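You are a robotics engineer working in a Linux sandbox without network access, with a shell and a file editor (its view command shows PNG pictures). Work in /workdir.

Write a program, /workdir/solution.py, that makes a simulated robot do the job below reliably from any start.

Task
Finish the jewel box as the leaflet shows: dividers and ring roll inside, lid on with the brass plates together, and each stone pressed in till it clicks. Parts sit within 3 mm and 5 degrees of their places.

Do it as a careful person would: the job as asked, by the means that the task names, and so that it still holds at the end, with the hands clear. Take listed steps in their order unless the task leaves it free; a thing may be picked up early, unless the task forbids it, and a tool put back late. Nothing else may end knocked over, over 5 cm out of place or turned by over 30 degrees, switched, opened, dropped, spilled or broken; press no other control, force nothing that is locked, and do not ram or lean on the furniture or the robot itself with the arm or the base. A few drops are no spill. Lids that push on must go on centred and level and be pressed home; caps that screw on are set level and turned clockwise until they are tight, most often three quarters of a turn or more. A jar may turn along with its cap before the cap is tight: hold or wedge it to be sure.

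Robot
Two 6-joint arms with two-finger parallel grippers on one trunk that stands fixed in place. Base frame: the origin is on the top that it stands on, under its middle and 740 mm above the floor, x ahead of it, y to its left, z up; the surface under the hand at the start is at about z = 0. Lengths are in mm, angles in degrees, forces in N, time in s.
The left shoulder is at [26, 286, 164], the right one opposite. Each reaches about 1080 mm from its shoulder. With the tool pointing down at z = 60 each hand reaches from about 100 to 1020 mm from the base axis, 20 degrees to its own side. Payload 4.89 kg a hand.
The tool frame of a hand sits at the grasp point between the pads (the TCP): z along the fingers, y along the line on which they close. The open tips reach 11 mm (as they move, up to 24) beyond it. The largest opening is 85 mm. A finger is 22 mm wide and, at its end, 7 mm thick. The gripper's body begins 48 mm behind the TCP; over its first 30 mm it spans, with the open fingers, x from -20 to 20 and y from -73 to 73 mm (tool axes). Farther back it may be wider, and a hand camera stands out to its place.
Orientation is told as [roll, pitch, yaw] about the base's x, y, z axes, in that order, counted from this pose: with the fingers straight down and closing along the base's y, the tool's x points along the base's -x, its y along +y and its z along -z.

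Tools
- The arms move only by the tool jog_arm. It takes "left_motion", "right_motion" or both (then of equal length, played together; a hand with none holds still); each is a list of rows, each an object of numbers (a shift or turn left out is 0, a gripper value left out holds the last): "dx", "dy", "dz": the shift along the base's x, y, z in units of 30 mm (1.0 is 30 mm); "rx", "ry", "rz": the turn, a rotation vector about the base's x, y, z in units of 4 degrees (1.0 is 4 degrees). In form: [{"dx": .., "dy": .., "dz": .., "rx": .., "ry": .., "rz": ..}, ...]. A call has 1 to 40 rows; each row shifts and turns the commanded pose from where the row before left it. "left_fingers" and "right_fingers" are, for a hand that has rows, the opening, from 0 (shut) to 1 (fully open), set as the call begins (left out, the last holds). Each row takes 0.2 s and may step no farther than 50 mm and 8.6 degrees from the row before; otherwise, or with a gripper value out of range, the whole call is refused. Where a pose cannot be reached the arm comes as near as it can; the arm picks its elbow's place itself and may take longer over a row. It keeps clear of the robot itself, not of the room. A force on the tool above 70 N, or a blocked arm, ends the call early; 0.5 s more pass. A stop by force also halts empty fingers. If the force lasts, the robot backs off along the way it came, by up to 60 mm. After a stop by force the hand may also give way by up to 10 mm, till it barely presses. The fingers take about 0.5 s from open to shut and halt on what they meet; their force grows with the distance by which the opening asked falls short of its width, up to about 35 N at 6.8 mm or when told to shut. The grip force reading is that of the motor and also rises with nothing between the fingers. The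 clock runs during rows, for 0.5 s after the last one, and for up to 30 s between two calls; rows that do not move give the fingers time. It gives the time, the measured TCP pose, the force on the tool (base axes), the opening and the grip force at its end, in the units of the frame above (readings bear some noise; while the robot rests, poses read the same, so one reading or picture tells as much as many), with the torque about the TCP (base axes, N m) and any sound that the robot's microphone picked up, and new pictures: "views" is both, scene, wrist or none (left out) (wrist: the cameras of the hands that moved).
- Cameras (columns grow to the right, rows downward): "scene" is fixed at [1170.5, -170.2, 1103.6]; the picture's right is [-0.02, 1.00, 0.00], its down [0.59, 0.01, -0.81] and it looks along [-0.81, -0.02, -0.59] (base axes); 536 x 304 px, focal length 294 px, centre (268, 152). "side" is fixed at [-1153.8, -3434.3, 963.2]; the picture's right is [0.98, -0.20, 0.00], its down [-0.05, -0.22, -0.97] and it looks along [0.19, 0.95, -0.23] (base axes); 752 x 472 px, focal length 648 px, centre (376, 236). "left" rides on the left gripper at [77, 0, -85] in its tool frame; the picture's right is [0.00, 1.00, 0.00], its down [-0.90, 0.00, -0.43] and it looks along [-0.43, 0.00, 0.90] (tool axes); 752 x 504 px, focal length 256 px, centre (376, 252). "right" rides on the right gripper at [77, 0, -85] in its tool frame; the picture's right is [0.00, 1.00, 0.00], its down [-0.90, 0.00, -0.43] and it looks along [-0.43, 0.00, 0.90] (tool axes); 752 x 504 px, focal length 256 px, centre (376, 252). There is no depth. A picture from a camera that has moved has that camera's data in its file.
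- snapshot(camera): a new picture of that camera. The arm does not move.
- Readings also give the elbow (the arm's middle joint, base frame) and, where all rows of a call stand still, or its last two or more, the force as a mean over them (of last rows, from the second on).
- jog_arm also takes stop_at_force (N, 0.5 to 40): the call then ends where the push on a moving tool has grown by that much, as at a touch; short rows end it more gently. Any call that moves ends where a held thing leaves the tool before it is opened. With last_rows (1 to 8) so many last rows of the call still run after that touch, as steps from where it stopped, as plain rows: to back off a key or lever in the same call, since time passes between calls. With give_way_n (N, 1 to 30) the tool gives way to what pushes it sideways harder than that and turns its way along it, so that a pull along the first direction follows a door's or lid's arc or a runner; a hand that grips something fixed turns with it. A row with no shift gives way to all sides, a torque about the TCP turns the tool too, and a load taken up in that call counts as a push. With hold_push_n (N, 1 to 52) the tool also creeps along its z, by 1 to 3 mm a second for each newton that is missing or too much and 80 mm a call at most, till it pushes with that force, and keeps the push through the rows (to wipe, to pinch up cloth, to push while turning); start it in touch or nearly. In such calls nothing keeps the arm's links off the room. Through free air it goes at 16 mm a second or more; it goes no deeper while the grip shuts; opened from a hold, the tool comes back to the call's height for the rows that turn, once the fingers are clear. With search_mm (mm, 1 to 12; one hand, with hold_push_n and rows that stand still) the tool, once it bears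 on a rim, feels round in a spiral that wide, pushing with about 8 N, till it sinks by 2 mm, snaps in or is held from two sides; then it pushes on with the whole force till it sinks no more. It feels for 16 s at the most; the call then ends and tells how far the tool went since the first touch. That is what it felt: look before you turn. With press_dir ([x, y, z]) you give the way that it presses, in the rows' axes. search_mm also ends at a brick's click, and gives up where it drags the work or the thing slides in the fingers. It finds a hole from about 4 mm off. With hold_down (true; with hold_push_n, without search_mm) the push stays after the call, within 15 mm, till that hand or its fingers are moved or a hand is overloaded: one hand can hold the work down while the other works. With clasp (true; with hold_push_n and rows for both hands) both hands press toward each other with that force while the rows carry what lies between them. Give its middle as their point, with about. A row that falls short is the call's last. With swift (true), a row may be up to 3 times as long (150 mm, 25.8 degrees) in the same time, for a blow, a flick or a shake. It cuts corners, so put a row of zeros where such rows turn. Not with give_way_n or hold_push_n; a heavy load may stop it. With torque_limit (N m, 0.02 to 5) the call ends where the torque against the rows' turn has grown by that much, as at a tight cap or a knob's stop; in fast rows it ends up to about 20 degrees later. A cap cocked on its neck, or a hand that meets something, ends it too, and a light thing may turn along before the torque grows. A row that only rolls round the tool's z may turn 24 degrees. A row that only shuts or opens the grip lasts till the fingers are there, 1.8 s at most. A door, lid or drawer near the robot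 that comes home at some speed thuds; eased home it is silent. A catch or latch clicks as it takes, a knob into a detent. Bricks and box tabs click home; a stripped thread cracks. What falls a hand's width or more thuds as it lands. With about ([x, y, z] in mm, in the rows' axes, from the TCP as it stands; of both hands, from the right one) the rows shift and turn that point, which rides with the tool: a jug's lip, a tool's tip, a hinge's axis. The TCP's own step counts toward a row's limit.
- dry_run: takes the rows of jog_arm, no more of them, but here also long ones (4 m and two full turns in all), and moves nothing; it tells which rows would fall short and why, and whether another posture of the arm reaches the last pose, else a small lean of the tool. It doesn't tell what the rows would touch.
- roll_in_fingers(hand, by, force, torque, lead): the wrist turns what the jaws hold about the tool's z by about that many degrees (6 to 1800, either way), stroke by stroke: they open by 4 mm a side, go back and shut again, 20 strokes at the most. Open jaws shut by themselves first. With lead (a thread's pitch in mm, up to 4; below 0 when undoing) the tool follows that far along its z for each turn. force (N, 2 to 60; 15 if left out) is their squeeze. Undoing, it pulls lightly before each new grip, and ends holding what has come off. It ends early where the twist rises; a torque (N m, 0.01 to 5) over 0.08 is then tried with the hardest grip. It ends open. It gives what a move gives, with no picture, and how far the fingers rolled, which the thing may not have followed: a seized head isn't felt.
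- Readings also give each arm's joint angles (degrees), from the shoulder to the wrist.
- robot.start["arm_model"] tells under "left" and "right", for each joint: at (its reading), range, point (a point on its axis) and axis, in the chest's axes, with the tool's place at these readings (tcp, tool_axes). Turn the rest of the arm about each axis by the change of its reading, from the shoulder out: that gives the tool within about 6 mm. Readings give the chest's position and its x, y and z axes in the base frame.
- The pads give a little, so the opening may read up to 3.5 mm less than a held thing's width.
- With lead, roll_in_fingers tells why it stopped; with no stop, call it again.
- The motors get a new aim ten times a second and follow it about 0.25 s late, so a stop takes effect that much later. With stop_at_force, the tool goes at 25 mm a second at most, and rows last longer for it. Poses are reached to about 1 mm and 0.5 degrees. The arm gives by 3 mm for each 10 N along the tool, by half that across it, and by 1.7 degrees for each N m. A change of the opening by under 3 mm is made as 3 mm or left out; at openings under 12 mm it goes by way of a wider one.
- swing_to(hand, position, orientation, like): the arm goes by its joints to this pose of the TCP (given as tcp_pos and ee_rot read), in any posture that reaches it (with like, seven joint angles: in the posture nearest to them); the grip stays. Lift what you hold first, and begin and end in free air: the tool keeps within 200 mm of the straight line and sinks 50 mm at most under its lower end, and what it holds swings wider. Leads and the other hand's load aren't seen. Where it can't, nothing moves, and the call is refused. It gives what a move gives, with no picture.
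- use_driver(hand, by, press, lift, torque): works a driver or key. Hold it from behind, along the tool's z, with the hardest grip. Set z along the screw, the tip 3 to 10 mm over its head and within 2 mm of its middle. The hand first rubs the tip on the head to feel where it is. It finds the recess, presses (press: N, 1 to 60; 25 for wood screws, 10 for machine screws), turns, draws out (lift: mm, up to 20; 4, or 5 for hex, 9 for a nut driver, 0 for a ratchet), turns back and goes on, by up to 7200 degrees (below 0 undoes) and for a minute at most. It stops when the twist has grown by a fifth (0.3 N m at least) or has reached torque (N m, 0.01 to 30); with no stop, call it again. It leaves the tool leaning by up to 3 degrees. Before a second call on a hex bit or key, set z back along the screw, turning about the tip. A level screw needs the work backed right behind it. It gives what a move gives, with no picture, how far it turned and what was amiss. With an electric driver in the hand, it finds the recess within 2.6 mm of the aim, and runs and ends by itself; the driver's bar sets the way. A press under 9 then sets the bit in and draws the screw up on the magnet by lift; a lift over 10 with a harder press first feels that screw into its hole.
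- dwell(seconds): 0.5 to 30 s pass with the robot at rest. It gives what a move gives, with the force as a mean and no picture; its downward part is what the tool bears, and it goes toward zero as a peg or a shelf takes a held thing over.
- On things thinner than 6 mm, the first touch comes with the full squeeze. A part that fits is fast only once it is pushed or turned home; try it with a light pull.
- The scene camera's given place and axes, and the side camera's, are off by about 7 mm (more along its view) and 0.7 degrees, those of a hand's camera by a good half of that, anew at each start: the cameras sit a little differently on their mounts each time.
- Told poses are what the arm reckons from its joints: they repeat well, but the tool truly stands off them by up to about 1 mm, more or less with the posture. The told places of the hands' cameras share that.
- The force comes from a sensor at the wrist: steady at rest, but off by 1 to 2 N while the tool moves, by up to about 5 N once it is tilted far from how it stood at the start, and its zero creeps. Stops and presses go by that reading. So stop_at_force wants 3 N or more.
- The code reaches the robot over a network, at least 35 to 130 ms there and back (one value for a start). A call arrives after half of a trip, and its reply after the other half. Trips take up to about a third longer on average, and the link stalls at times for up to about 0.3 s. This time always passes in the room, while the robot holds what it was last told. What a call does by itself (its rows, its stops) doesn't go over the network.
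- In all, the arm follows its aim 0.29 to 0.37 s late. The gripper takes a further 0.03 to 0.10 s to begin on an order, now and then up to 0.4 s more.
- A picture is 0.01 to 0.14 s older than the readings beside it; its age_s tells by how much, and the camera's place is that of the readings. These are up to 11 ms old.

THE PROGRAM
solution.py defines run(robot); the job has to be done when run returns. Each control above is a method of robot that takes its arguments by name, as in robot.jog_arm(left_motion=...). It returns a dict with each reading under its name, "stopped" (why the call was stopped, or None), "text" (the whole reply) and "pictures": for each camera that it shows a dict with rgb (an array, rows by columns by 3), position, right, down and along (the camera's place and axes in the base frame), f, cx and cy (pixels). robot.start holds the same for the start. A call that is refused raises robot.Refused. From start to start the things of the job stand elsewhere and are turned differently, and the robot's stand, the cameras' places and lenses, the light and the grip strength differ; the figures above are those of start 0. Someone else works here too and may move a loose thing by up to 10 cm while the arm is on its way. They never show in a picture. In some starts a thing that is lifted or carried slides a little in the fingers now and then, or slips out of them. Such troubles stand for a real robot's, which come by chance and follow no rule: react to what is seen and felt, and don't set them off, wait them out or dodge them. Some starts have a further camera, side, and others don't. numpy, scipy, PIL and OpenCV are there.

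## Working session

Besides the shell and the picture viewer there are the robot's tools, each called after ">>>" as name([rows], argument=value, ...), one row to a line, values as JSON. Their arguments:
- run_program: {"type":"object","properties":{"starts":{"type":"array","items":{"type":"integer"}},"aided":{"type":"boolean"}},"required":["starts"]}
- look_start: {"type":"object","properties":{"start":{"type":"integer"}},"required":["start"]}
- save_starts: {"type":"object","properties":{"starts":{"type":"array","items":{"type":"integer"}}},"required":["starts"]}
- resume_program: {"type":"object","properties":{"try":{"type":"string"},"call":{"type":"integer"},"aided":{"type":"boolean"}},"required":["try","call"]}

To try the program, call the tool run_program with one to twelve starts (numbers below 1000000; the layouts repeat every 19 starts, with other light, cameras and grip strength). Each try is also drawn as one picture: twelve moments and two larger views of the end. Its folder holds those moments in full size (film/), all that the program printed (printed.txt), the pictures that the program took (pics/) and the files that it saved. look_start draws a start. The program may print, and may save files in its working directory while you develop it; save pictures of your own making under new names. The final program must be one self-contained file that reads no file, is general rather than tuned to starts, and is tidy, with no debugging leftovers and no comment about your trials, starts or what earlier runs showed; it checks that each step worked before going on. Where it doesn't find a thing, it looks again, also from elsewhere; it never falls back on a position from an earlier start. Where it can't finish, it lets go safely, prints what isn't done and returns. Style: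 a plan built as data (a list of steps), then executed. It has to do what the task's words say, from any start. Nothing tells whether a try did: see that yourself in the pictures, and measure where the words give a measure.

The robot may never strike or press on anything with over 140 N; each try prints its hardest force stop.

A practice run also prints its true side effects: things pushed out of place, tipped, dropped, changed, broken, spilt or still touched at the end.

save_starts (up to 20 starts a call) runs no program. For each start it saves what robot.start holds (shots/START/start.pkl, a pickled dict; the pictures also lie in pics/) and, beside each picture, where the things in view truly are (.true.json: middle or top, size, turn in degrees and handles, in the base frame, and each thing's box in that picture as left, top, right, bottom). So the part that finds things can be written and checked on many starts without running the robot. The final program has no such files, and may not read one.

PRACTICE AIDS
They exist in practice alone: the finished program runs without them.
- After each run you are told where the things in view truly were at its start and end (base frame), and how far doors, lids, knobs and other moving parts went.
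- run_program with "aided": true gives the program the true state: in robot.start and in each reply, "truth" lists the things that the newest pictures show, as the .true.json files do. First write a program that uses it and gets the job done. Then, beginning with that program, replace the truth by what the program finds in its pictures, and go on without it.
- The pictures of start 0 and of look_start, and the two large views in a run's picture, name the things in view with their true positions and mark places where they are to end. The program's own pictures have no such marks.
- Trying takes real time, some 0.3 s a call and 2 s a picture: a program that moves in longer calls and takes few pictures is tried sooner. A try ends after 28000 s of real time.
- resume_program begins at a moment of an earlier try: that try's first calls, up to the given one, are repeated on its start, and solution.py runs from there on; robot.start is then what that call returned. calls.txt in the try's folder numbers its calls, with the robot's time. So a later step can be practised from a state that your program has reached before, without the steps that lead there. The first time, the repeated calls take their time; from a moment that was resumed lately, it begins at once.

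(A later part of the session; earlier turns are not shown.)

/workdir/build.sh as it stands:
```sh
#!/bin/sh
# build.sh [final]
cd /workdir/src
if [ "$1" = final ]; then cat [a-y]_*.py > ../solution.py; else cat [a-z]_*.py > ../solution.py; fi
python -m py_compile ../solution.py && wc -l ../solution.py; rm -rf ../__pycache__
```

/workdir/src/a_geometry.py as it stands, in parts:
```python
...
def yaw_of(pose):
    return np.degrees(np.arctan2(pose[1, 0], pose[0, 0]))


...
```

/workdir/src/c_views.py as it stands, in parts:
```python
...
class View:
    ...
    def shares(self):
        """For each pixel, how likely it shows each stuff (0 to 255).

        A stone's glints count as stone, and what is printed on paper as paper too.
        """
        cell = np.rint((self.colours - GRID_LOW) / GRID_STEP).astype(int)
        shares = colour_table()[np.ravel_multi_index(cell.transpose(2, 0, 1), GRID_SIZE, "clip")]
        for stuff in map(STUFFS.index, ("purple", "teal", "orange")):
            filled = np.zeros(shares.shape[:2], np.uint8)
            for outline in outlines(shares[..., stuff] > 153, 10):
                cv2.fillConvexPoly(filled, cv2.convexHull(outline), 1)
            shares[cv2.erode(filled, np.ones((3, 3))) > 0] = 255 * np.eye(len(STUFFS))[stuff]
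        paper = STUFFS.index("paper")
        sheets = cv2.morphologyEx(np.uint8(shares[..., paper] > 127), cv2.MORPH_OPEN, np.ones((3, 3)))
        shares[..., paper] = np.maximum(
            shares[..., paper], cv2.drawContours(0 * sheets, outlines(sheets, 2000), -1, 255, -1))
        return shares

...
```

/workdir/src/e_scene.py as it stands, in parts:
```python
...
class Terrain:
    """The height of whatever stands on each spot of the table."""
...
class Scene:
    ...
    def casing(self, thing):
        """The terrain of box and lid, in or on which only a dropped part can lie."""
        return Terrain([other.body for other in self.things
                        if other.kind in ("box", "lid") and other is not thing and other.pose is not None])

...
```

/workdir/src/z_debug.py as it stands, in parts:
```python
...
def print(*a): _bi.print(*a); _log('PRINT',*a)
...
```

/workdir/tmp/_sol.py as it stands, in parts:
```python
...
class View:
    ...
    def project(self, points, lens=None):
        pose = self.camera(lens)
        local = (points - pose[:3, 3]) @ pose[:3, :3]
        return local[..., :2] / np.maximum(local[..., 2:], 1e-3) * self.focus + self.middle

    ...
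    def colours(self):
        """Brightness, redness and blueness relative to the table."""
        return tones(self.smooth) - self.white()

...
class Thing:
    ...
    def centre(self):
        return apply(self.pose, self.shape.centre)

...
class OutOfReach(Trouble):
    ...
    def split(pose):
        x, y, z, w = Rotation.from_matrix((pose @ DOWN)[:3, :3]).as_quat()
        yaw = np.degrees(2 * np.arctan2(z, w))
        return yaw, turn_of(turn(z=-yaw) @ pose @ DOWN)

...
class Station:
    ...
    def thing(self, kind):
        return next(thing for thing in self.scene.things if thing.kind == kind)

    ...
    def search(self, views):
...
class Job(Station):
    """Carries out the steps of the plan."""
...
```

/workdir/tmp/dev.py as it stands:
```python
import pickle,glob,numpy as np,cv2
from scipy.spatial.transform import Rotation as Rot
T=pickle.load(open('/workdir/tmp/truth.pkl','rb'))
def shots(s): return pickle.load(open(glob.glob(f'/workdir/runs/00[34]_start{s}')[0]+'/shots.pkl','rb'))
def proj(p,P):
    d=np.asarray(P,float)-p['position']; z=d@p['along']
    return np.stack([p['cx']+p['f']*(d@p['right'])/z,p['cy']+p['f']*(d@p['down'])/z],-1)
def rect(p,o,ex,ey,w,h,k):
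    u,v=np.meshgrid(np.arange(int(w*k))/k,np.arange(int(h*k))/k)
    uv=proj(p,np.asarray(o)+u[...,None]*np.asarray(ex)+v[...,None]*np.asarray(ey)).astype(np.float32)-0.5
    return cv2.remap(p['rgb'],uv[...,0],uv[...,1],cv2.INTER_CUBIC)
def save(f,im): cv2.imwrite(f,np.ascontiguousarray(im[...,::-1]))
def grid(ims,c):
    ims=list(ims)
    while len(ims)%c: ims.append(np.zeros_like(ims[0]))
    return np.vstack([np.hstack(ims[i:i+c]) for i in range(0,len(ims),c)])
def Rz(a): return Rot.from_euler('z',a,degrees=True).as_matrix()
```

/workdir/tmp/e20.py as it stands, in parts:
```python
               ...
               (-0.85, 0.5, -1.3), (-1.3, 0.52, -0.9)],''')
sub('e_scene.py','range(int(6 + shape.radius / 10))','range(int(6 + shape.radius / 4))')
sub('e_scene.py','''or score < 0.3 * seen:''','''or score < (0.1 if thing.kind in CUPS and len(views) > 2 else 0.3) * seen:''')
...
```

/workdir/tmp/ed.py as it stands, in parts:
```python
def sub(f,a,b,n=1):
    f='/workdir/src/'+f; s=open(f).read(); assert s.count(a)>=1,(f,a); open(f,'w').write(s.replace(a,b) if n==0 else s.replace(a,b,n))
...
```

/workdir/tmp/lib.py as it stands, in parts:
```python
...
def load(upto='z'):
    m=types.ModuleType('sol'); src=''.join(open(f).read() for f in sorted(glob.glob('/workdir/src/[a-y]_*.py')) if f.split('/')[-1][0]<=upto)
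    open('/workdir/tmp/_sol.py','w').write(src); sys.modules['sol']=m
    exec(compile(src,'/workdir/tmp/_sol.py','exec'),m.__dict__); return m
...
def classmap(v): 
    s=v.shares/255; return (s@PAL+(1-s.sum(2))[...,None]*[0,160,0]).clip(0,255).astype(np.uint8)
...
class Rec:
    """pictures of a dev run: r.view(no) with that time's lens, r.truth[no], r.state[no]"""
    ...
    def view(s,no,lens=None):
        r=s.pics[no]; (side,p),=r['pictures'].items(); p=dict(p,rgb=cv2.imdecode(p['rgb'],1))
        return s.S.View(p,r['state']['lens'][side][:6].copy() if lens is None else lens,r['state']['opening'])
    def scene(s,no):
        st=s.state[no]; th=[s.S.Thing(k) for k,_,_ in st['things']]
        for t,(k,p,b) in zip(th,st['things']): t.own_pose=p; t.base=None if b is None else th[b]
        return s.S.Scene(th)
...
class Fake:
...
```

```bash
cd /workdir/tmp; cat t_survey.py; cat ed.py; cat chk.py; cat sum.sh; ls; free -m; nproc
```

```text
"""redo the first survey of recorded aided runs: raw lens and calibrated lens"""
from lib import *
import os
S=load()
runs=sorted(os.path.basename(d) for d in glob.glob('/workdir/runs/0*_start*') if os.path.exists(d+'/rec.pkl') and os.path.basename(d)[:3]>='015' and os.path.basename(d)[:3]!='025')
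if len(sys.argv)>2: runs=runs[int(sys.argv[1])::int(sys.argv[2])]
for name in runs:
    r=Rec(S,(int(name[:3]),int(name.split('start')[1])))
    truth={}
    for n in range(1,5):
        for t in r.truth[n]: truth.setdefault((t['name'],tuple(np.round(np.array(t['centre'])/8))),t)
    if not truth: continue
    out=[]
    for lens in (np.zeros(6),r.state[9]['lens']['left'].copy()):
        j=S.Job(Fake(r.start)); vs=[r.view(n,lens) for n in range(1,5)]; j.search(vs); bad=[]
        for th in j.scene.things:
            if th.pose is None:
                if th.kind not in('tray','bead'): bad.append(th.kind+':none')
                continue
            e=err(S,th.kind,th.pose,list(truth.values()))
            if e is not None and e[0]>(15 if th.kind!='leaflet' else 60) and th.kind not in S.CUPS: bad.append(f'{th.kind}:{e[0]:.0f}')
            if th.kind in S.CUPS and (e is None or e[0]>15) and j.arms and lens.any() and min(np.linalg.norm(th.centre-t['centre']) if KIND.get(t['name'])==th.kind else 999 for n in r.truth for t in r.truth[n])>15: bad.append(th.kind+':PHANTOM'+str(th.centre.round()))
            if th.kind not in('box','lid') and j.scene.casing(th).under(th.centre)>0: bad.append(th.kind+':INBOX')
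        out.append(bad)
    print(name,*out,flush=True)
def sub(f,a,b,n=1):
    f='/workdir/src/'+f; s=open(f).read(); assert s.count(a)>=1,(f,a); open(f,'w').write(s.replace(a,b) if n==0 else s.replace(a,b,n))
def cut(f,a,b,new):
    f='/workdir/src/'+f; s=open(f).read(); i=s.index(a); j=s.index(b,i) if b else len(s); open(f,'w').write(s[:i]+new+s[j:])
"""chk.py RUN : worst offsets from the truth of an aided run;  chk.py - : the same from pasted 'truly, at the end' lines"""
import sys,re,glob,pickle,numpy as np
SEAT={'short divider':([(-22,0)],90,180,21),'long divider':([(0,0)],0,360,21),'ring roll':([(26.5,25)],0,180,20),'jewel box lid':([(0,0)],0,360,58),
'oval stone':([(55,0),(-55,0)],0,180,60),'round stone':([(27,32),(-27,32)],0,1,60),'square stone':([(27,-32),(-27,-32)],0,90,59)}
def off(t,b):
    seats,yaw,sym,z=SEAT[t['name']]; a=np.radians(b['yaw']); d=np.subtract(t['centre'],b['centre'])[:2]; l=np.array([d@[np.cos(a),np.sin(a)],d@[-np.sin(a),np.cos(a)]])
    return min(np.hypot(np.linalg.norm(l-s),t['centre'][2]-z) for s in seats),abs((t['yaw']-b['yaw']-yaw+sym/2)%sym-sym/2)*(sym>1)
def show(tag,res): print(tag,' '.join(f"{k.split()[0] if 'lid' not in k else 'lid'}:"+'/'.join(f"{d:.1f},{a:.0f}"+'!'*int(d>3 or a>5) for d,a in v) for k,v in res.items()))
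def table(tr):
    b=[t for t in tr if t['name']=='jewel box']; res={}
    for t in tr:
        if b and t['name'] in SEAT: res.setdefault(t['name'],[]).append(off(t,b[0]))
    return res
if sys.argv[1]=='-':
    for l in sys.stdin:
        tr=[dict(name=n.strip(),centre=eval(c),yaw=float(y)) for n,c,y in re.findall(r'([a-z ]+) middle (\[.*?\]), turned (\S+)',l)]
        if tr: show(l.split()[0],table(tr))
else:
    for d in sorted(glob.glob(f'/workdir/runs/{sys.argv[1]}_start*')):
        res={}
        for n,kw,r in pickle.load(open(d+'/rec.pkl','rb'))[1]:
            if isinstance(r,dict) and r.get('truth') and 'no' in r: res.update(table(r['truth']))
        show(d[-8:],{k:[x for x in res.get(k,[]) if x[0]<15] for k in SEAT})
#!/bin/sh
# sum.sh RUN : the notable lines of each start's log
for d in /workdir/runs/$1_start*; do echo "== $d $(grep END $d/log.txt)"; grep -E "PRINT|REFUSED|Traceback|Error|SLID|hold_push|click_in|SABO|set_down|final False|sits.*False" $d/log.txt | sed -e 's/held:.*ERR/E/' -e "s/jog {'hold_push_n.*-1\]}/SEARCH/" | cut -c1-${2:-150} | head -${3:-25}; done
_sol.py
a.png
b.png
cal4.npy
cal_survey.pkl
chk.py
col.pkl
dev.py
e1.py
e10.py
e11.py
e12.py
e13.py
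e14.py
e15.py
e16.py
e17.py
e18.py
e19.py
e2.py
e20.py
e3.py
e4.py
e5.py
e6.py
e7.py
e8.py
e9.py
ed.py
exp_reach.py
explore_head.py
fit0.py
insp.pkl
lab.py
lab2.py
lg.sh
lib.py
lidpose.npy
meas.py
meas2.py
meas3.py
mk_insp.py
mont.py
o1.png
o1.txt
o2.txt
oval.png
resume.py
round.png
s0.txt
s1.txt
scenes0.png
scenes1.png
sol_020.py
square.png
st_oval.pkl
st_round.pkl
st_square.pkl
sum.sh
t_a.py
t_aim.py
t_bias.py
t_cal.py
t_cal2.py
t_drop.py
t_hold.py
t_hold2.py
t_hold3.py
t_insp.py
t_leaf.py
t_mem.py
t_near.py
t_ov.py
t_ovfit.py
t_oy.py
t_plan.py
t_rack.py
t_rack2.py
t_roll.py
t_slides.py
t_sq.py
t_sq2.py
t_sqfit.py
t_st.py
t_st2.py
t_st3.py
t_st4.py
t_st5.py
t_stat.py
t_survey.py
t_vel.py
t_x.py
t_y.py
t_yaw.py
truth.pkl
v1.py
               total        used        free      shared  buff/cache   available
Mem:            3984         299        3741          13         134        3684
Swap:              0           0           0
2
```

```bash
cd /workdir/tmp; cp -r ../src src_bak_e20; cat > e21.py <<'EOF'
from ed import *
sub('e_scene.py','''        """The terrain of box and lid, in or on which only a dropped part can lie."""
        return Terrain([other.body for other in self.things
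                        if other.kind in ("box", "lid") and other is not thing and other.pose is not None])''',
'''        """The terrain of box, lid and tray, in or on which only a dropped part can lie."""
        return Terrain([other.body for other in self.things if other.kind in ("box", "lid", "tray") and
                        other is not thing and other.pose is not None])''')
EOF
python e21.py; cd ..; ./build.sh; cd tmp; export OMP_NUM_THREADS=1; (python t_survey.py 0 2 > o1.txt 2>&1 &  python t_survey.py 1 2 > o2.txt 2>&1; wait); cat o1.txt o2.txt | grep -v '\[\] \[\]'; cat o1.txt o2.txt | wc -l
```

```text
2101 ../solution.py
017_start15 [] ['square:PHANTOM[ 445. -604.    7.]']
017_start17 [] ['square:PHANTOM[ 453. -594.    7.]']
018_start15 [] ['square:PHANTOM[ 445. -605.    7.]']
026_start300 [] ['square:PHANTOM[ 440. -611.    7.]']
026_start309 [] ['square:PHANTOM[ 427. -568.    7.]']
015_start4 [] ['square:PHANTOM[ 423. -574.    7.]']
026_start302 [] ['square:PHANTOM[ 445. -603.    7.]']
46
```

```bash
cd /workdir/tmp; cat lib.py; cat > t_tray.py <<'EOF'
from lib import *
S=load()
for name in ['017_start15','017_start17','026_start300','026_start309','015_start4','026_start302']:
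    r=Rec(S,(int(name[:3]),int(name.split('start')[1])))
    j=S.Job(Fake(r.start)); vs=[r.view(n,r.state[9]['lens']['left'].copy()) for n in range(1,5)]; j.search(vs)
    t=j.thing('tray'); print(name,None if t.pose is None else (t.centre.round(),round(S.yaw_of(t.pose))),[ (x['name'],x['centre'],x.get('size'),x['yaw']) for n in r.truth for x in r.truth[n] if 'tray' in x['name']][:1])
    print('   ',[t.centre.round() for t in j.scene.things if t.kind=='square' and t.pose is not None])
    if name=='026_start309':
        import cv2
        cv2.imwrite('a.png',np.vstack([np.hstack([v.rgb for v in vs[:2]]),np.hstack([v.rgb for v in vs[2:]])])[...,::-1])
EOF
OMP_NUM_THREADS=1 python t_tray.py
```

```text
import sys,glob,pickle,types,time
import numpy as np, cv2
from dev import T,shots,save,grid
def load(upto='z'):
    m=types.ModuleType('sol'); src=''.join(open(f).read() for f in sorted(glob.glob('/workdir/src/[a-y]_*.py')) if f.split('/')[-1][0]<=upto)
    open('/workdir/tmp/_sol.py','w').write(src); sys.modules['sol']=m
    exec(compile(src,'/workdir/tmp/_sol.py','exec'),m.__dict__); return m
KIND={'jewel box':'box','jewel box lid':'lid','divider rack':'rack','stone board':'board','oval stone':'oval','round stone':'round','square stone':'square','leaflet':'leaflet','ring roll':'ring roll','short divider':'short divider','long divider':'long divider'}
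PAL=np.array([(200,200,200),(120,120,200),(255,255,255),(40,40,40),(150,90,40),(255,0,90),(255,255,0),(255,200,150),(190,60,255),(0,255,255),(255,130,0),(255,0,0),(0,0,255),(120,200,255)],np.float32)
def classmap(v): 
    s=v.shares/255; return (s@PAL+(1-s.sum(2))[...,None]*[0,160,0]).clip(0,255).astype(np.uint8)
KIND.update({'scrap tray':'tray','cracked bead':'bead'})
def err(S,kind,pose,truth):
    """(xy error, z error, yaw error, tilt, true tilt) against the nearest true thing of that kind"""
    sh=S.SHAPES[kind]; c=S.apply(pose,sh.centre if kind!='leaflet' else np.array([0,0,132.]))
    ts=[t for t in truth if KIND.get(t['name'])==kind]
    if not ts: return None
    t=min(ts,key=lambda t:np.linalg.norm(c-t['centre'])); d=c-t['centre']
    y=min((S.wrapped(S.yaw_of(pose)+sp-t['yaw']) for sp in sh.spins),key=abs) if kind not in('round','bead') else 0
    return np.hypot(*d[:2]),d[2],y,S.tilt_of(pose),t['tilt']
def overlay(S,v,bodies,others=(),k=1,crop=None):
    im=cv2.resize(v.rgb,None,fx=k,fy=k,interpolation=cv2.INTER_CUBIC)
    for i,(sh,p) in enumerate(bodies):
        e=S.expected_edges(v,sh,p,list(bodies[:i])+list(bodies[i+1:])+list(others))
        for u in e.pixels: cv2.circle(im,tuple(np.rint((u+.5)*k-.5).astype(int).tolist()),0 if k<3 else 1,(0,255,0),-1)
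    if crop:
        u=np.clip(v.project(S.apply(bodies[0][1],bodies[0][0].centre)),crop,v.size-crop).astype(int)
        im=im[(u[1]-crop)*k:(u[1]+crop)*k,(u[0]-crop)*k:(u[0]+crop)*k]
    return im
class Rec:
    """pictures of a dev run: r.view(no) with that time's lens, r.truth[no], r.state[no]"""
    def __init__(s,S,run):
        d=glob.glob(f'/workdir/runs/{run}*')[0] if isinstance(run,str) else glob.glob(f'/workdir/runs/{run[0]:03d}_start{run[1]}')[0]
        s.S=S; s.start,s.rec=pickle.load(open(d+'/rec.pkl','rb')); s.pics={r['no']:r for n,kw,r in s.rec if isinstance(r,dict) and 'no' in r}
        s.truth={k:r.get('truth',[]) for k,r in s.pics.items()}; s.state={k:r['state'] for k,r in s.pics.items()}
    def view(s,no,lens=None):
        r=s.pics[no]; (side,p),=r['pictures'].items(); p=dict(p,rgb=cv2.imdecode(p['rgb'],1))
        return s.S.View(p,r['state']['lens'][side][:6].copy() if lens is None else lens,r['state']['opening'])
    def scene(s,no):
        st=s.state[no]; th=[s.S.Thing(k) for k,_,_ in st['things']]
        for t,(k,p,b) in zip(th,st['things']): t.own_pose=p; t.base=None if b is None else th[b]
        return s.S.Scene(th)
    def true(s,no,kind):
        S=s.S; out=[]
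        for t in s.truth[no]:
            if KIND.get(t['name'])==kind:
                out.append(S.shift(*t['centre'])@S.turn(z=t['yaw'])@S.shift(*-S.SHAPES[kind].centre))
        return out
class Fake:
    class Refused(Exception): pass
    def __init__(s,start): s.start=start
    def dry_run(s,**k): return {'text':''}
def job_at(S,r,no):
    """a Job in the state of picture no (offline, dry_run always agrees)"""
    j=S.Job(Fake(r.start)); st=r.state[no]; j.scene=r.scene(no)
    for t in j.scene.things:
        if t.kind=='lid' and t.base is None and any(o.base is t for o in j.scene.things): t.level=S.LID_FOOT
    for n,kw,rep in r.rec:
        if rep is r.pics[no]: break
        if isinstance(rep,dict) and 'left_tcp_pos' in rep:
            for a in j.arms: a.read(rep)
    for a in j.arms: a.lens[:]=st['lens'][a.side]; a.calibrated=bool(a.lens.any())
    j.arm=next(a for a in j.arms if a.side==st['side'])
    if st['load'] is not None: j.arm.load=j.scene.things[st['load']]; j.arm.hold=st['hold']
    return j
def insp(S,o):
    """views, scene and part of a recorded inspection"""
    vs=[]
    for pics,st in o['pics']:
        (side,p),=pics.items(); vs.append(S.View(dict(p,rgb=cv2.imdecode(p['rgb'],1)),st['lens'][side].copy(),st['opening']))
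    th=[S.Thing(k) for k,_,_ in st['things']]
    for t,(k,p,b) in zip(th,st['things']): t.own_pose=p; t.base=None if b is None else th[b]
    part=min([t for t in th if t.kind==o['kind'] and t.pose is not None],key=lambda t:np.linalg.norm(t.centre-o['c']))
    return vs,S.Scene(th),part
017_start15 None [('scrap tray', [415.0, -590.0, 11.0], [110.0, 90.0, 22.0], -90.0)]
    [array([ 445., -604.,    7.]), array([ 396., -165.,    7.])]
017_start17 None [('scrap tray', [415.0, -590.0, 11.0], [110.0, 90.0, 22.0], -90.0)]
    [array([385.,  71.,   7.]), array([ 453., -594.,    7.])]
026_start300 None [('scrap tray', [415.0, -590.0, 11.0], [110.0, 90.0, 22.0], -90.0)]
    [array([ 396., -165.,    7.]), array([ 440., -611.,    7.])]
026_start309 None [('scrap tray', [415.0, -540.0, 11.0], [110.0, 90.0, 22.0], -90.0)]
    [array([ 427., -568.,    7.]), array([350., 143.,   7.])]
015_start4 None [('scrap tray', [415.0, -540.0, 11.0], [110.0, 90.0, 22.0], -90.0)]
    [array([ 423., -574.,    7.]), array([448.,  74.,   7.])]
026_start302 None [('scrap tray', [415.0, -590.0, 11.0], [110.0, 90.0, 22.0], -90.0)]
    [array([384.,  70.,   7.]), array([ 445., -603.,    7.])]
```

View /workdir/tmp/a.png

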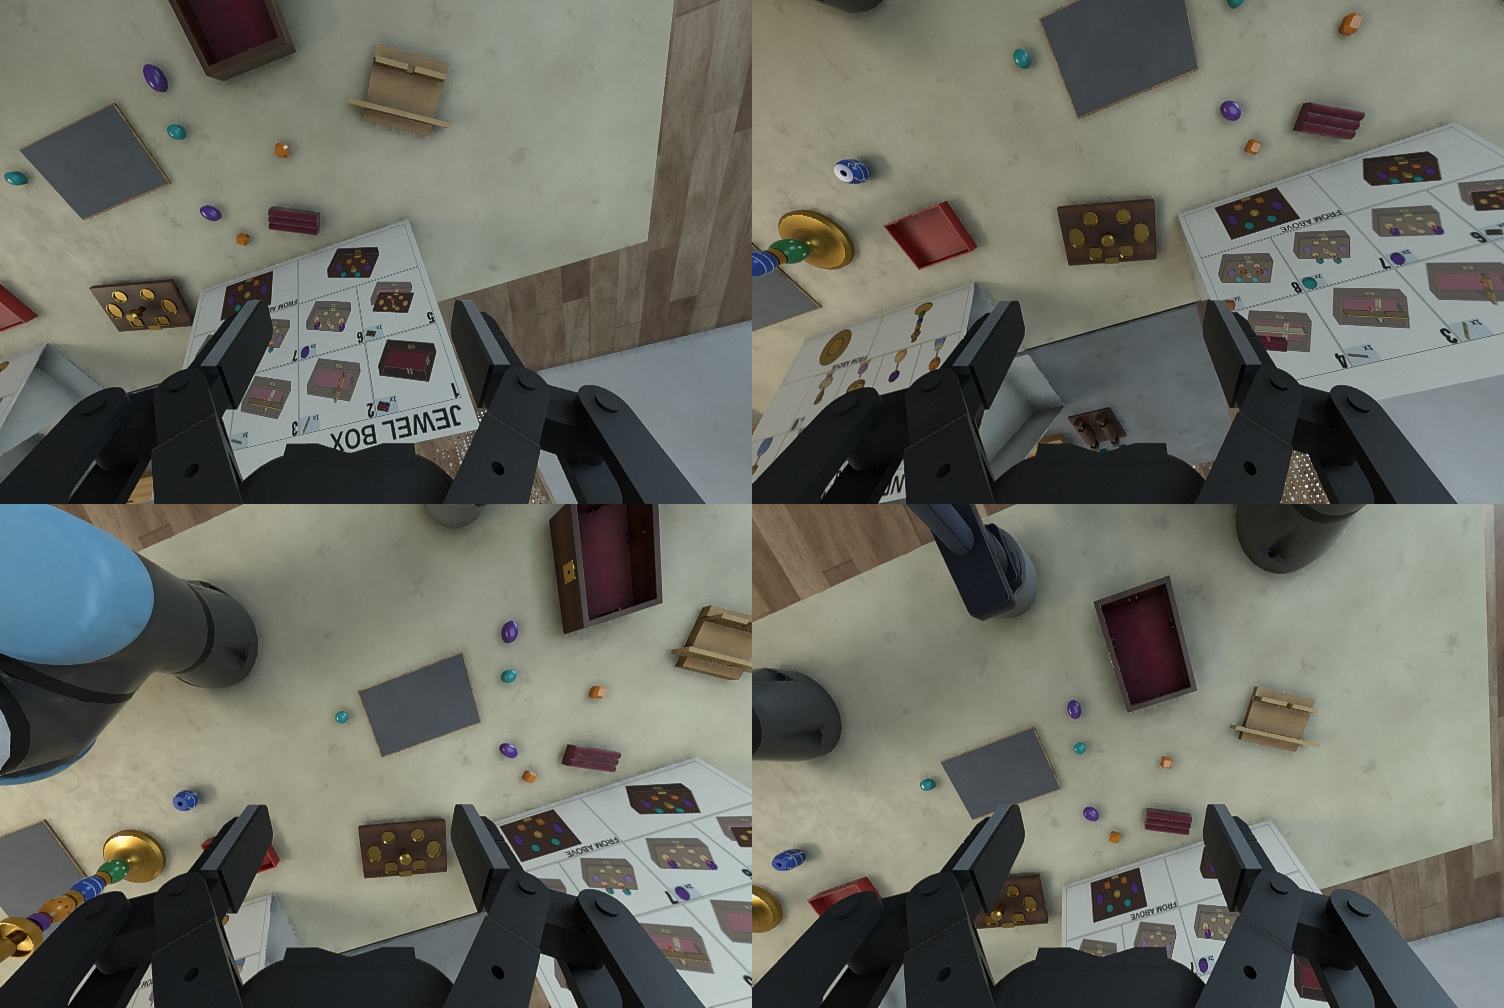

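```bash
cd /workdir/tmp; cat > t_tray2.py <<'EOF'
from lib import *
S=load()
ims=[]
for name in ['017_start15','026_start309','015_start4','026_start302']:
    r=Rec(S,(int(name[:3]),int(name.split('start')[1])))
    v=r.view(2,r.state[9]['lens']['left'].copy())
    t=[x for n in r.truth for x in r.truth[n] if 'tray' in x['name']][0]
    u=v.project(np.array(t['centre'])).astype(int)
    c=v.colours[u[1]-14:u[1]+14,u[0]-14:u[0]+14].reshape(-1,3); c=c[np.argsort(c[:,0])]
    print(name,[c[int(q*(len(c)-1))].round(2).tolist() for q in (.05,.3,.5,.7,.85,.97)])
    crop=lambda a:cv2.resize(a[max(u[1]-55,0):u[1]+55,max(u[0]-60,0):u[0]+60],(360,330),interpolation=cv2.INTER_NEAREST)
    ims.append(np.vstack([crop(v.rgb),crop(classmap(v))]))
cv2.imwrite('a.png',np.hstack(ims)[...,::-1])
EOF
OMP_NUM_THREADS=1 python t_tray2.py; cat e20.py | head -60
```

```text
017_start15 [[-0.7699999809265137, 0.6800000071525574, 0.019999999552965164], [-0.47999998927116394, 0.5600000023841858, 0.029999999329447746], [-0.4399999976158142, 0.5099999904632568, 0.019999999552965164], [-0.4000000059604645, 0.550000011920929, 0.019999999552965164], [-0.3799999952316284, 0.5199999809265137, 0.019999999552965164], [-0.3499999940395355, 0.5, 0.029999999329447746]]
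026_start309 [[-0.7799999713897705, 0.6800000071525574, 0.029999999329447746], [-0.5099999904632568, 0.5899999737739563, 0.029999999329447746], [-0.4699999988079071, 0.5699999928474426, 0.05000000074505806], [-0.4300000071525574, 0.550000011920929, 0.029999999329447746], [-0.4099999964237213, 0.5600000023841858, 0.029999999329447746], [-0.38999998569488525, 0.550000011920929, 0.05000000074505806]]
015_start4 [[-0.6499999761581421, 0.6600000262260437, 0.07000000029802322], [-0.47999998927116394, 0.5600000023841858, 0.07000000029802322], [-0.4399999976158142, 0.5699999928474426, 0.07000000029802322], [-0.4099999964237213, 0.5600000023841858, 0.07999999821186066], [-0.38999998569488525, 0.5, 0.07999999821186066], [-0.3700000047683716, 0.5199999809265137, 0.07000000029802322]]
026_start302 [[-0.6899999976158142, 0.6600000262260437, 0.03999999910593033], [-0.46000000834465027, 0.5400000214576721, 0.029999999329447746], [-0.41999998688697815, 0.550000011920929, 0.029999999329447746], [-0.38999998569488525, 0.5199999809265137, 0.019999999552965164], [-0.3700000047683716, 0.49000000953674316, 0.029999999329447746], [-0.3400000035762787, 0.5, 0.029999999329447746]]
from ed import *
sub('c_views.py','(720, 560)])','(700, 530)])')
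sub('c_views.py','''    "orange": [(-0.1, 0.3, -0.2), (-0.35, 0.38, -0.4), (-0.6, 0.45, -0.8), (-0.85, 0.5, -1.3),
               (-1.3, 0.52, -0.9)],''','''    "orange": [(0.2, 0.19, 0), (-0.1, 0.3, -0.2), (-0.35, 0.38, -0.4), (-0.6, 0.45, -0.8),
               (-0.85, 0.5, -1.3), (-1.3, 0.52, -0.9)],''')
sub('e_scene.py','range(int(6 + shape.radius / 10))','range(int(6 + shape.radius / 4))')
sub('e_scene.py','''or score < 0.3 * seen:''','''or score < (0.1 if thing.kind in CUPS and len(views) > 2 else 0.3) * seen:''')
sub('h_eyes.py','''SLOTS = 26
''','''VARIATIONS = [(0, 0, 0, -20), (30, -60, -20, 30), (-40, -150, -60, -45), (-20, 70, -60, 5)]   # x, y, z, yaw
SLOTS = 26
''')
sub('h_eyes.py','''        self.scene = Scene([Thing(kind) for kind in kinds])
''','''        self.scene = Scene([Thing(kind) for kind in kinds])
        self.variations = cycle(VARIATIONS)
''')
sub('a_geometry.py','from itertools import product','from itertools import cycle, product')
cut('h_eyes.py','    def survey(','            path = self.way_to(tool)\n            if path is not None:\n                arm.follow(path)\n                views','''    def survey(self):
        """Looks over the whole table, each time from other places, and finds whatever is not known."""
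        arm, views = self.arm, []
        ahead, aside, up, yaw = next(self.variations)
        self.use(arm)
        arm.go(placed(arm.pose, [*arm.pose[:2, 3], HIGH]), fingers=85)
        for x, y, pitch in SURVEY:
            tool = (shift(x + ahead, (y + aside) * arm.sign, HIGH + up) @ turn(z=yaw * arm.sign) @
                    turn(y=pitch) @ DOWN)
''')
sub('i_job.py','for second_look in (False, True, None):','for surveys_left in (2, 1, 0):')
sub('i_job.py','''            if second_look is not None:
                self.survey(second_look)''','''            if surveys_left:
                self.survey()''')
```

View /workdir/tmp/a.png

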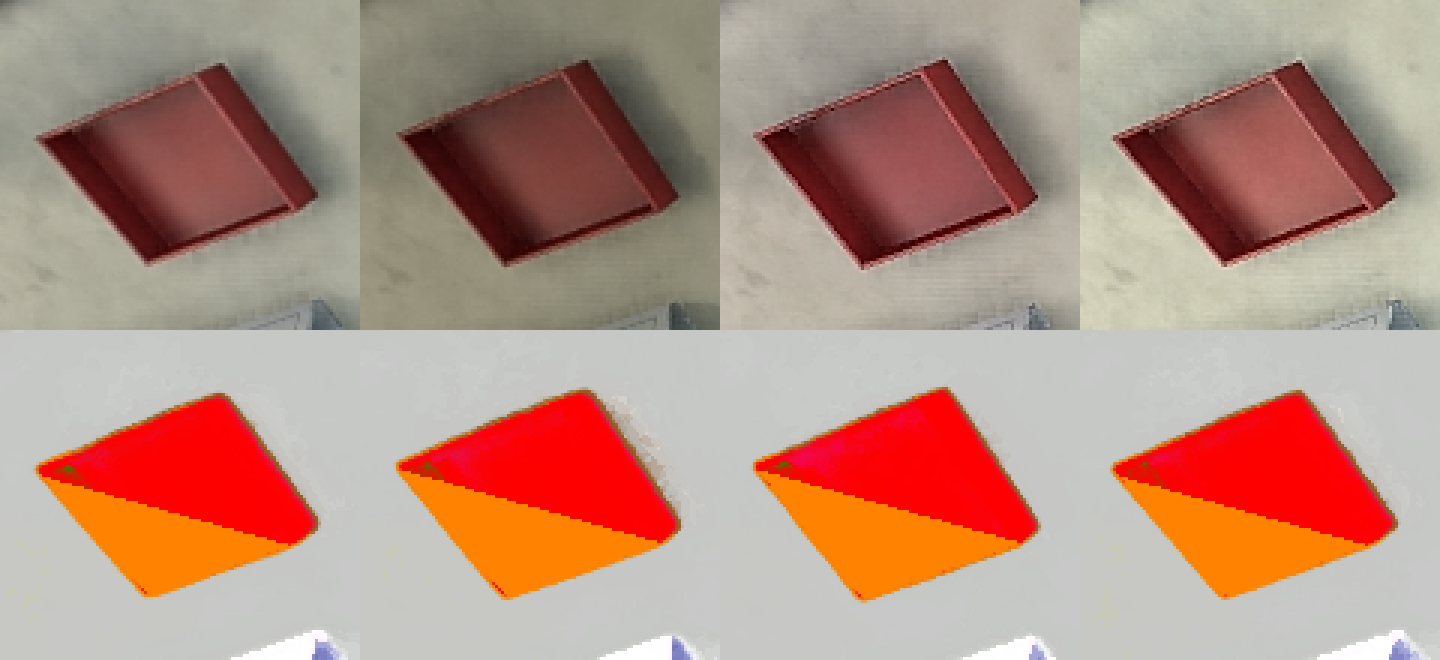

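```bash
cd /workdir/tmp; cat > e22.py <<'EOF'
from ed import *
sub('c_views.py','''                cv2.fillConvexPoly(filled, cv2.convexHull(outline), 1)
''','''                hull = cv2.convexHull(outline)
                if cv2.contourArea(outline) > 0.35 * cv2.contourArea(hull):     # not a mere fringe
                    cv2.fillConvexPoly(filled, hull, 1)
''')
EOF
python e22.py; cd ..; ./build.sh; cd tmp; export OMP_NUM_THREADS=1; (python t_survey.py 0 2 > o1.txt 2>&1 &  python t_survey.py 1 2 > o2.txt 2>&1; wait); cat o1.txt o2.txt | grep -v '\[\] \[\]'; cat o1.txt o2.txt | wc -l; python t_tray.py
```

```text
2103 ../solution.py
46
017_start15 (array([ 415., -590.,   11.]), 92) [('scrap tray', [415.0, -590.0, 11.0], [110.0, 90.0, 22.0], -90.0)]
    [array([ 396., -165.,    7.]), array([ 409., -205.,    7.])]
017_start17 (array([ 416., -591.,   11.]), 95) [('scrap tray', [415.0, -590.0, 11.0], [110.0, 90.0, 22.0], -90.0)]
    [array([385.,  71.,   7.]), array([417.,  -1.,   7.])]
026_start300 (array([ 417., -590.,   11.]), 91) [('scrap tray', [415.0, -590.0, 11.0], [110.0, 90.0, 22.0], -90.0)]
    [array([ 396., -165.,    7.]), array([ 409., -204.,    7.])]
026_start309 (array([ 415., -539.,   11.]), 90) [('scrap tray', [415.0, -540.0, 11.0], [110.0, 90.0, 22.0], -90.0)]
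    [array([350., 143.,   7.]), array([456.,   6.,   7.])]
015_start4 (array([ 415., -541.,   11.]), 91) [('scrap tray', [415.0, -540.0, 11.0], [110.0, 90.0, 22.0], -90.0)]
    [array([448.,  74.,   7.]), array([ 117., -170.,    7.])]
026_start302 (array([ 414., -591.,   11.]), 93) [('scrap tray', [415.0, -590.0, 11.0], [110.0, 90.0, 22.0], -90.0)]
    [array([384.,  70.,   7.]), array([417.,  -2.,   7.])]
```

```bash
cd /workdir/tmp; export OMP_NUM_THREADS=1; cat t_drop.py | head -50; (timeout 560 python t_drop.py 0 > o1.txt 2>&1 &  timeout 560 python t_drop.py 1 > o2.txt 2>&1; wait); cat o1.txt o2.txt | cut -c1-170 | head -90
```

```text
"""settle after the drops of sabotage runs, against the truth"""
from lib import *
import os,re
S=load()
for d in sorted(glob.glob('/workdir/runs/02[24]_start*'))[int(sys.argv[1])::2]:
    name=os.path.basename(d); log=open(d+'/log.txt').read(); r=Rec(S,(int(name[:3]),int(name.split('start')[1])))
    for m in re.finditer(r'SABOTAGE ([a-z ]+) \[',log):
        kind=m[1]; k=re.search(r' p(\d+) t\d+\] settle '+kind+' v2',log[m.end():])
        if not k: continue
        no=int(k[1]); j=job_at(S,r,no-1); vs=[r.view(no-1),r.view(no)]
        parts=[t for t in j.scene.things if t.kind==kind and t.pose is not None and t.base is None]
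        part=min(parts,key=lambda t:np.linalg.norm(vs[0].project(t.centre)-vs[0].middle)); part.taken_from.append(0); t0=time.process_time()
        j.scene.settle(part,vs[:1]); q,lead=j.scene.settle(part,vs); t=time.process_time()-t0; e=err(S,kind,part.pose,r.truth[no]); step=next(s for s in S.PLAN if s.kind==kind)
        print(name,kind,no,f'q{q:.2f} lead{lead:.0f}',None if e is None else np.round(e,0).tolist(),'moves',[next(j.moves(a,part,step),None) is not None for a in j.arms],f'{t:.0f}s',flush=True)
022_start0 short divider 13 q0.58 lead289 [1.0, 0.0, -1.0, 29.0, 29.0] moves [True, True] 2s
022_start0 long divider 33 q0.62 lead99 [1.0, 1.0, 1.0, 85.0, 94.0] moves [True, True] 3s
022_start6 short divider 13 q0.79 lead543 [0.0, 1.0, -0.0, 92.0, 91.0] moves [True, True] 2s
022_start6 long divider 38 q0.67 lead249 [0.0, 0.0, -0.0, 6.0, 5.0] moves [True, True] 2s
024_start0 short divider 13 q0.53 lead459 [0.0, 0.0, 1.0, 98.0, 99.0] moves [True, True] 2s
024_start0 long divider 36 q0.66 lead752 [0.0, 0.0, 0.0, 87.0, 88.0] moves [True, True] 3s
024_start0 ring roll 65 q0.81 lead1771 [5.0, 1.0, -0.0, 24.0, 21.0] moves [True, True] 3s
024_start0 oval 85 q0.95 lead349 [0.0, 0.0, -2.0, 0.0, 0.0] moves [True, True] 1s
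024_start0 round 100 q0.86 lead264 [0.0, -1.0, 0.0, 90.0, 90.0] moves [True, True] 1s
024_start0 square 121 q0.90 lead300 [0.0, 1.0, 1.0, 2.0, 0.0] moves [False, False] 2s
024_start3 short divider 13 q0.85 lead663 [1.0, 0.0, -0.0, 77.0, 77.0] moves [True, True] 2s
024_start3 long divider 30 q0.71 lead122 [0.0, 1.0, -0.0, 6.0, 5.0] moves [True, True] 2s
022_start3 short divider 13 q0.80 lead554 [1.0, 0.0, -0.0, 80.0, 80.0] moves [True, True] 2s
022_start3 long divider 32 q0.85 lead430 [1.0, 1.0, 0.0, 39.0, 39.0] moves [True, True] 2s
022_start7 short divider 13 q0.83 lead437 [1.0, 0.0, -0.0, 96.0, 100.0] moves [True, True] 2s
022_start7 long divider 35 q0.70 lead726 [1.0, 1.0, -0.0, 87.0, 89.0] moves [True, True] 3s
022_start7 ring roll 50 q0.80 lead1118 [1.0, 1.0, 0.0, 0.0, 0.0] moves [True, True] 2s
022_start7 oval 68 q0.82 lead192 [2.0, 0.0, 7.0, 180.0, 144.0] moves [True, True] 1s
022_start7 round 86 q0.59 lead26 [0.0, 2.0, 0.0, 90.0, 0.0] moves [True, True] 1s
022_start7 square 101 q0.42 lead149 [1.0, 0.0, -2.0, 0.0, 0.0] moves [True, True] 1s
024_start16 short divider 13 q0.73 lead215 [1.0, 1.0, -0.0, 28.0, 28.0] moves [True, True] 2s
024_start16 long divider 25 q0.67 lead201 [1.0, 0.0, 0.0, 5.0, 5.0] moves [True, True] 2s
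024_start16 ring roll 43 q0.85 lead2623 [1.0, 1.0, 1.0, 3.0, 0.0] moves [True, True] 2s
024_start16 oval 72 q0.93 lead571 [1.0, 0.0, -1.0, 0.0, 0.0] moves [True, True] 1s
024_start16 round 90 q0.93 lead31 [1.0, 3.0, 0.0, 40.0, 143.0] moves [True, True] 2s
024_start16 square 110 q0.89 lead356 [1.0, 1.0, 1.0, 1.0, 0.0] moves [True, True] 1s
```

```bash
cd /workdir/tmp; cat lg.sh; grep -n "slipped" ../runs/026_start300/log.txt; awk '/square stone slipped/{f=1} f' ../runs/026_start300/log.txt | cut -c1-190 | head -70
```

```text
#!/bin/sh
# lg.sh RUN START FROM TO [width]
awk -v a=$3 -v b=$4 '{n=substr($1,2)+0} n>=a&&n<=b' /workdir/runs/$1_start$2/log.txt | sed -e "s/   jog {'stop_at_force': /feel/" -e "s/   jog {'hold_push_n.*-1\]}/WIGGLE/" -e 's/stopped in row [0-9]* ([a-z]* hand)://' | cut -c1-${5:-160}
114:[260 p51 t411] PRINT square: the square stone slipped out of the fingers
[260 p51 t411] PRINT square: the square stone slipped out of the fingers
[263 p52 t413] find square v1 True [200.8, 117.7, 65.7] y73.0 T90.0 ERR [0.8, 0.7, 3.7] y33.0 trueT90
[266 p53 t416] settle square v1 [  0.97 127.65] [200.6, 117.4, 65.7] y29.2 T90.0 ERR [0.6, 0.4, 3.7] y-10.8 trueT90
[269 p54 t418] settle square v2 [ 0.71 15.48] [200.0, 115.9, 63.2] y74.2 T0.0 ERR [0.0, -1.1, 1.2] y34.2 trueT90
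[272 p55 t422] settle square v3 [ 0.79 46.68] [200.0, 116.1, 63.2] y70.3 T0.0 ERR [0.0, -0.9, 1.2] y30.3 trueT90
[275 p56 t425] settle square v4 [  0.81 234.2 ] [200.0, 116.1, 63.2] y70.3 T0.0 ERR [0.0, -0.9, 1.2] y30.3 trueT90
[278 p57 t428] refit lid 0.79 [236.8, 135.1, 57.7] y-102.0 T0.0 ERR [-0.2, 0.1, -0.3] y0.0 trueT0
[278 p57 t428] refit square 0.39 [200.0, 116.7, 58.7] y69.7 T0.0 ERR [0.0, -0.3, -3.3] y29.7 trueT90
[278 p57 t428] sits square False [1.4 8.3]
[280 p57 t428] choose_move square left cost 28 final True open 37 tooltilt 0
[282 p58 t433] refit square 0.34 [200.3, 116.1, 58.7] y69.4 T0.0 ERR [0.3, -0.9, -3.3] y29.4 trueT90
[284 p58 t437]    jog {'stop_at_force': 8} [199.9, 115.9, 82.3] F [0.2, -0.6, 0.1] w 37.2   
[287 p58 t442] PRINT square: the fingers missed the square stone
[290 p59 t444] find square v1 True [200.3, 115.3, 63.2] y72.6 T0.0 ERR [0.3, -0.7, 1.2] y-10.4 trueT90
[293 p60 t447] settle square v1 [  0.98 151.64] [200.9, 115.6, 65.7] y72.1 T90.0 ERR [0.9, -0.4, 3.7] y-10.9 trueT90
[296 p61 t449] settle square v2 [  0.86 111.79] [201.0, 115.6, 65.7] y44.3 T90.0 ERR [1.0, -0.4, 3.7] y-38.7 trueT90
[298 p61 t449] choose_move square left cost 317 final False open 37 tooltilt 30
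[300 p62 t453] refit square 0.46 [200.6, 115.6, 66.8] y-168.7 T90.0 ERR [0.6, -0.4, 4.8] y18.3 trueT90
[302 p62 t458]    jog {'stop_at_force': 8} [205.1, 126.9, 89.2] F [-0.4, -2.0, 0.1] w 37.2   
[305 p62 t464] PRINT square: the fingers missed the square stone
[308 p63 t467] find square v1 True [201.6, 117.9, 63.2] y37.8 T0.0 ERR [0.6, 0.9, 0.2] y24.8 trueT105
[311 p64 t469] settle square v1 [0.8  0.39] [201.6, 117.1, 63.2] y41.6 T0.0 ERR [0.6, 0.1, 0.2] y28.6 trueT105
[314 p65 t472] settle square v2 [  0.83 149.8 ] [201.8, 117.7, 63.2] y54.5 T180.0 ERR [0.8, 0.7, 0.2] y41.5 trueT105
[316 p65 t472] choose_move square left cost 453 final False open 37 tooltilt 30
[318 p66 t474] refit square 0.41 [201.9, 117.8, 61.9] y54.1 T180.0 ERR [0.9, 0.8, -1.1] y41.1 trueT105
[320 p66 t479]    jog {'stop_at_force': 8} [210.0, 129.2, 84.1] F [-0.5, -2.1, -0.1] w 37.2   
[326 p66 t492]    jog {'stop_at_force': 4} [355.4, 53.3, 26.3] F [-0.7, -1.3, -0.4] w 19.4 stopped in row 17 (left hand): TOUCH  
[327 p66 t494]    jog {'stop_at_force': 14} [355.2, 52.2, 22.9] F [0.1, -2.3, 10.8] w 19.4   
[329 p66 t498] set_down tooltilt 60
[332 p67 t501] settle square v1 [ 0.92 38.55] [354.6, 74.9, 7.0] y10.1 T180.0 ERR [0.6, -0.1, -0.0] y0.1 trueT0
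[335 p68 t504] settle square v2 [  0.68 172.55] [354.5, 74.9, 7.0] y10.3 T0.0 ERR [0.5, -0.1, 0.0] y0.3 trueT0
[337 p68 t504] choose_move square left cost 15 final True open 37 tooltilt 0
[339 p69 t507] refit square 0.7 [354.6, 74.9, 7.0] y10.2 T0.0 ERR [0.6, -0.1, 0.0] y0.2 trueT0
[340 p69 t510]    jog {'stop_at_force': 8} [355.0, 75.2, 29.7] F [-0.2, -0.7, 0.4] w 36.9   
[349 p70 t522] has_slid square  w18.6 held: [200.5, 115.5, 90.8] y-12.1 T0.4 ERR [0.5, 0.5, -0.2] y-0.1 trueT1
[349 p70 t522] refit lid 0.64 [237.3, 135.0, 57.7] y-102.1 T0.0 ERR [0.3, 1.0, -0.3] y-0.1 trueT0
[351 p70 t526]    jog {'stop_at_force': 5} [199.8, 114.8, 83.0] F [-0.2, -0.5, 1.1] w 18.6 stopped in row 8 (left hand): TOUCH  
[352 p70 t528]    jog {'stop_at_force': 18} [199.7, 115.1, 81.9] F [0.0, -0.6, -1.0] w 18.6 stopped in row 7 (left hand): TOUCH  snap
[354 p70 t531] perform square True ==========
[357 p71 t535] settle square v1 [ 0.9  30.64] [408.6, -203.8, 7.0] y86.7 T180.0 ERR [0.6, 0.2, -0.0] y0.7 trueT0
[360 p72 t537] settle square v2 [  0.75 311.75] [408.6, -203.8, 7.0] y85.8 T0.0 ERR [0.6, 0.2, 0.0] y-0.2 trueT0
[362 p72 t537] choose_move square left cost 15 final True open 37 tooltilt 0
[364 p73 t540] refit square 0.7 [408.5, -203.7, 7.0] y86.1 T0.0 ERR [0.5, 0.3, 0.0] y0.1 trueT0
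[366 p73 t544]    jog {'stop_at_force': 8} [408.3, -203.1, 29.9] F [-0.2, -1.2, 0.7] w 36.9   
[372 p74 t553] has_slid square  w18.6 held: [212.1, 168.5, 90.6] y78.2 T0.4 ERR [1.1, 0.5, -0.4] y0.2 trueT0
[372 p74 t553] refit lid 0.62 [237.3, 134.9, 57.7] y-102.0 T0.0 ERR [0.3, 0.9, -0.3] y-0.0 trueT0
[375 p74 t558]    jog {'stop_at_force': 5} [211.9, 167.6, 84.7] F [-0.1, -0.8, 0.8] w 18.6 stopped in row 7 (left hand): TOUCH  
[376 p74 t567]    jog {'hold_push_n': 4, 'press_dir': [0, 0, -1]} [211.5, 168.4, 84.5] F [-2.2, -0.6, 5.8] w 18.6   
[377 p74 t568]    jog {'stop_at_force': 5} [211.5, 168.3, 84.5] F [-0.1, -0.8, 1.8] w 18.6 stopped in row 4 (left hand): TOUCH  
[378 p74 t570]    jog {'stop_at_force': 18} [211.8, 168.3, 83.6] F [0.0, -0.8, -1.7] w 18.6 stopped in row 7 (left hand): TOUCH  snap
[380 p74 t574] perform square True ==========
[382 p74 t579] PRINT The box is finished.
[382 p74 t579] END cpu 50 wall 566
```

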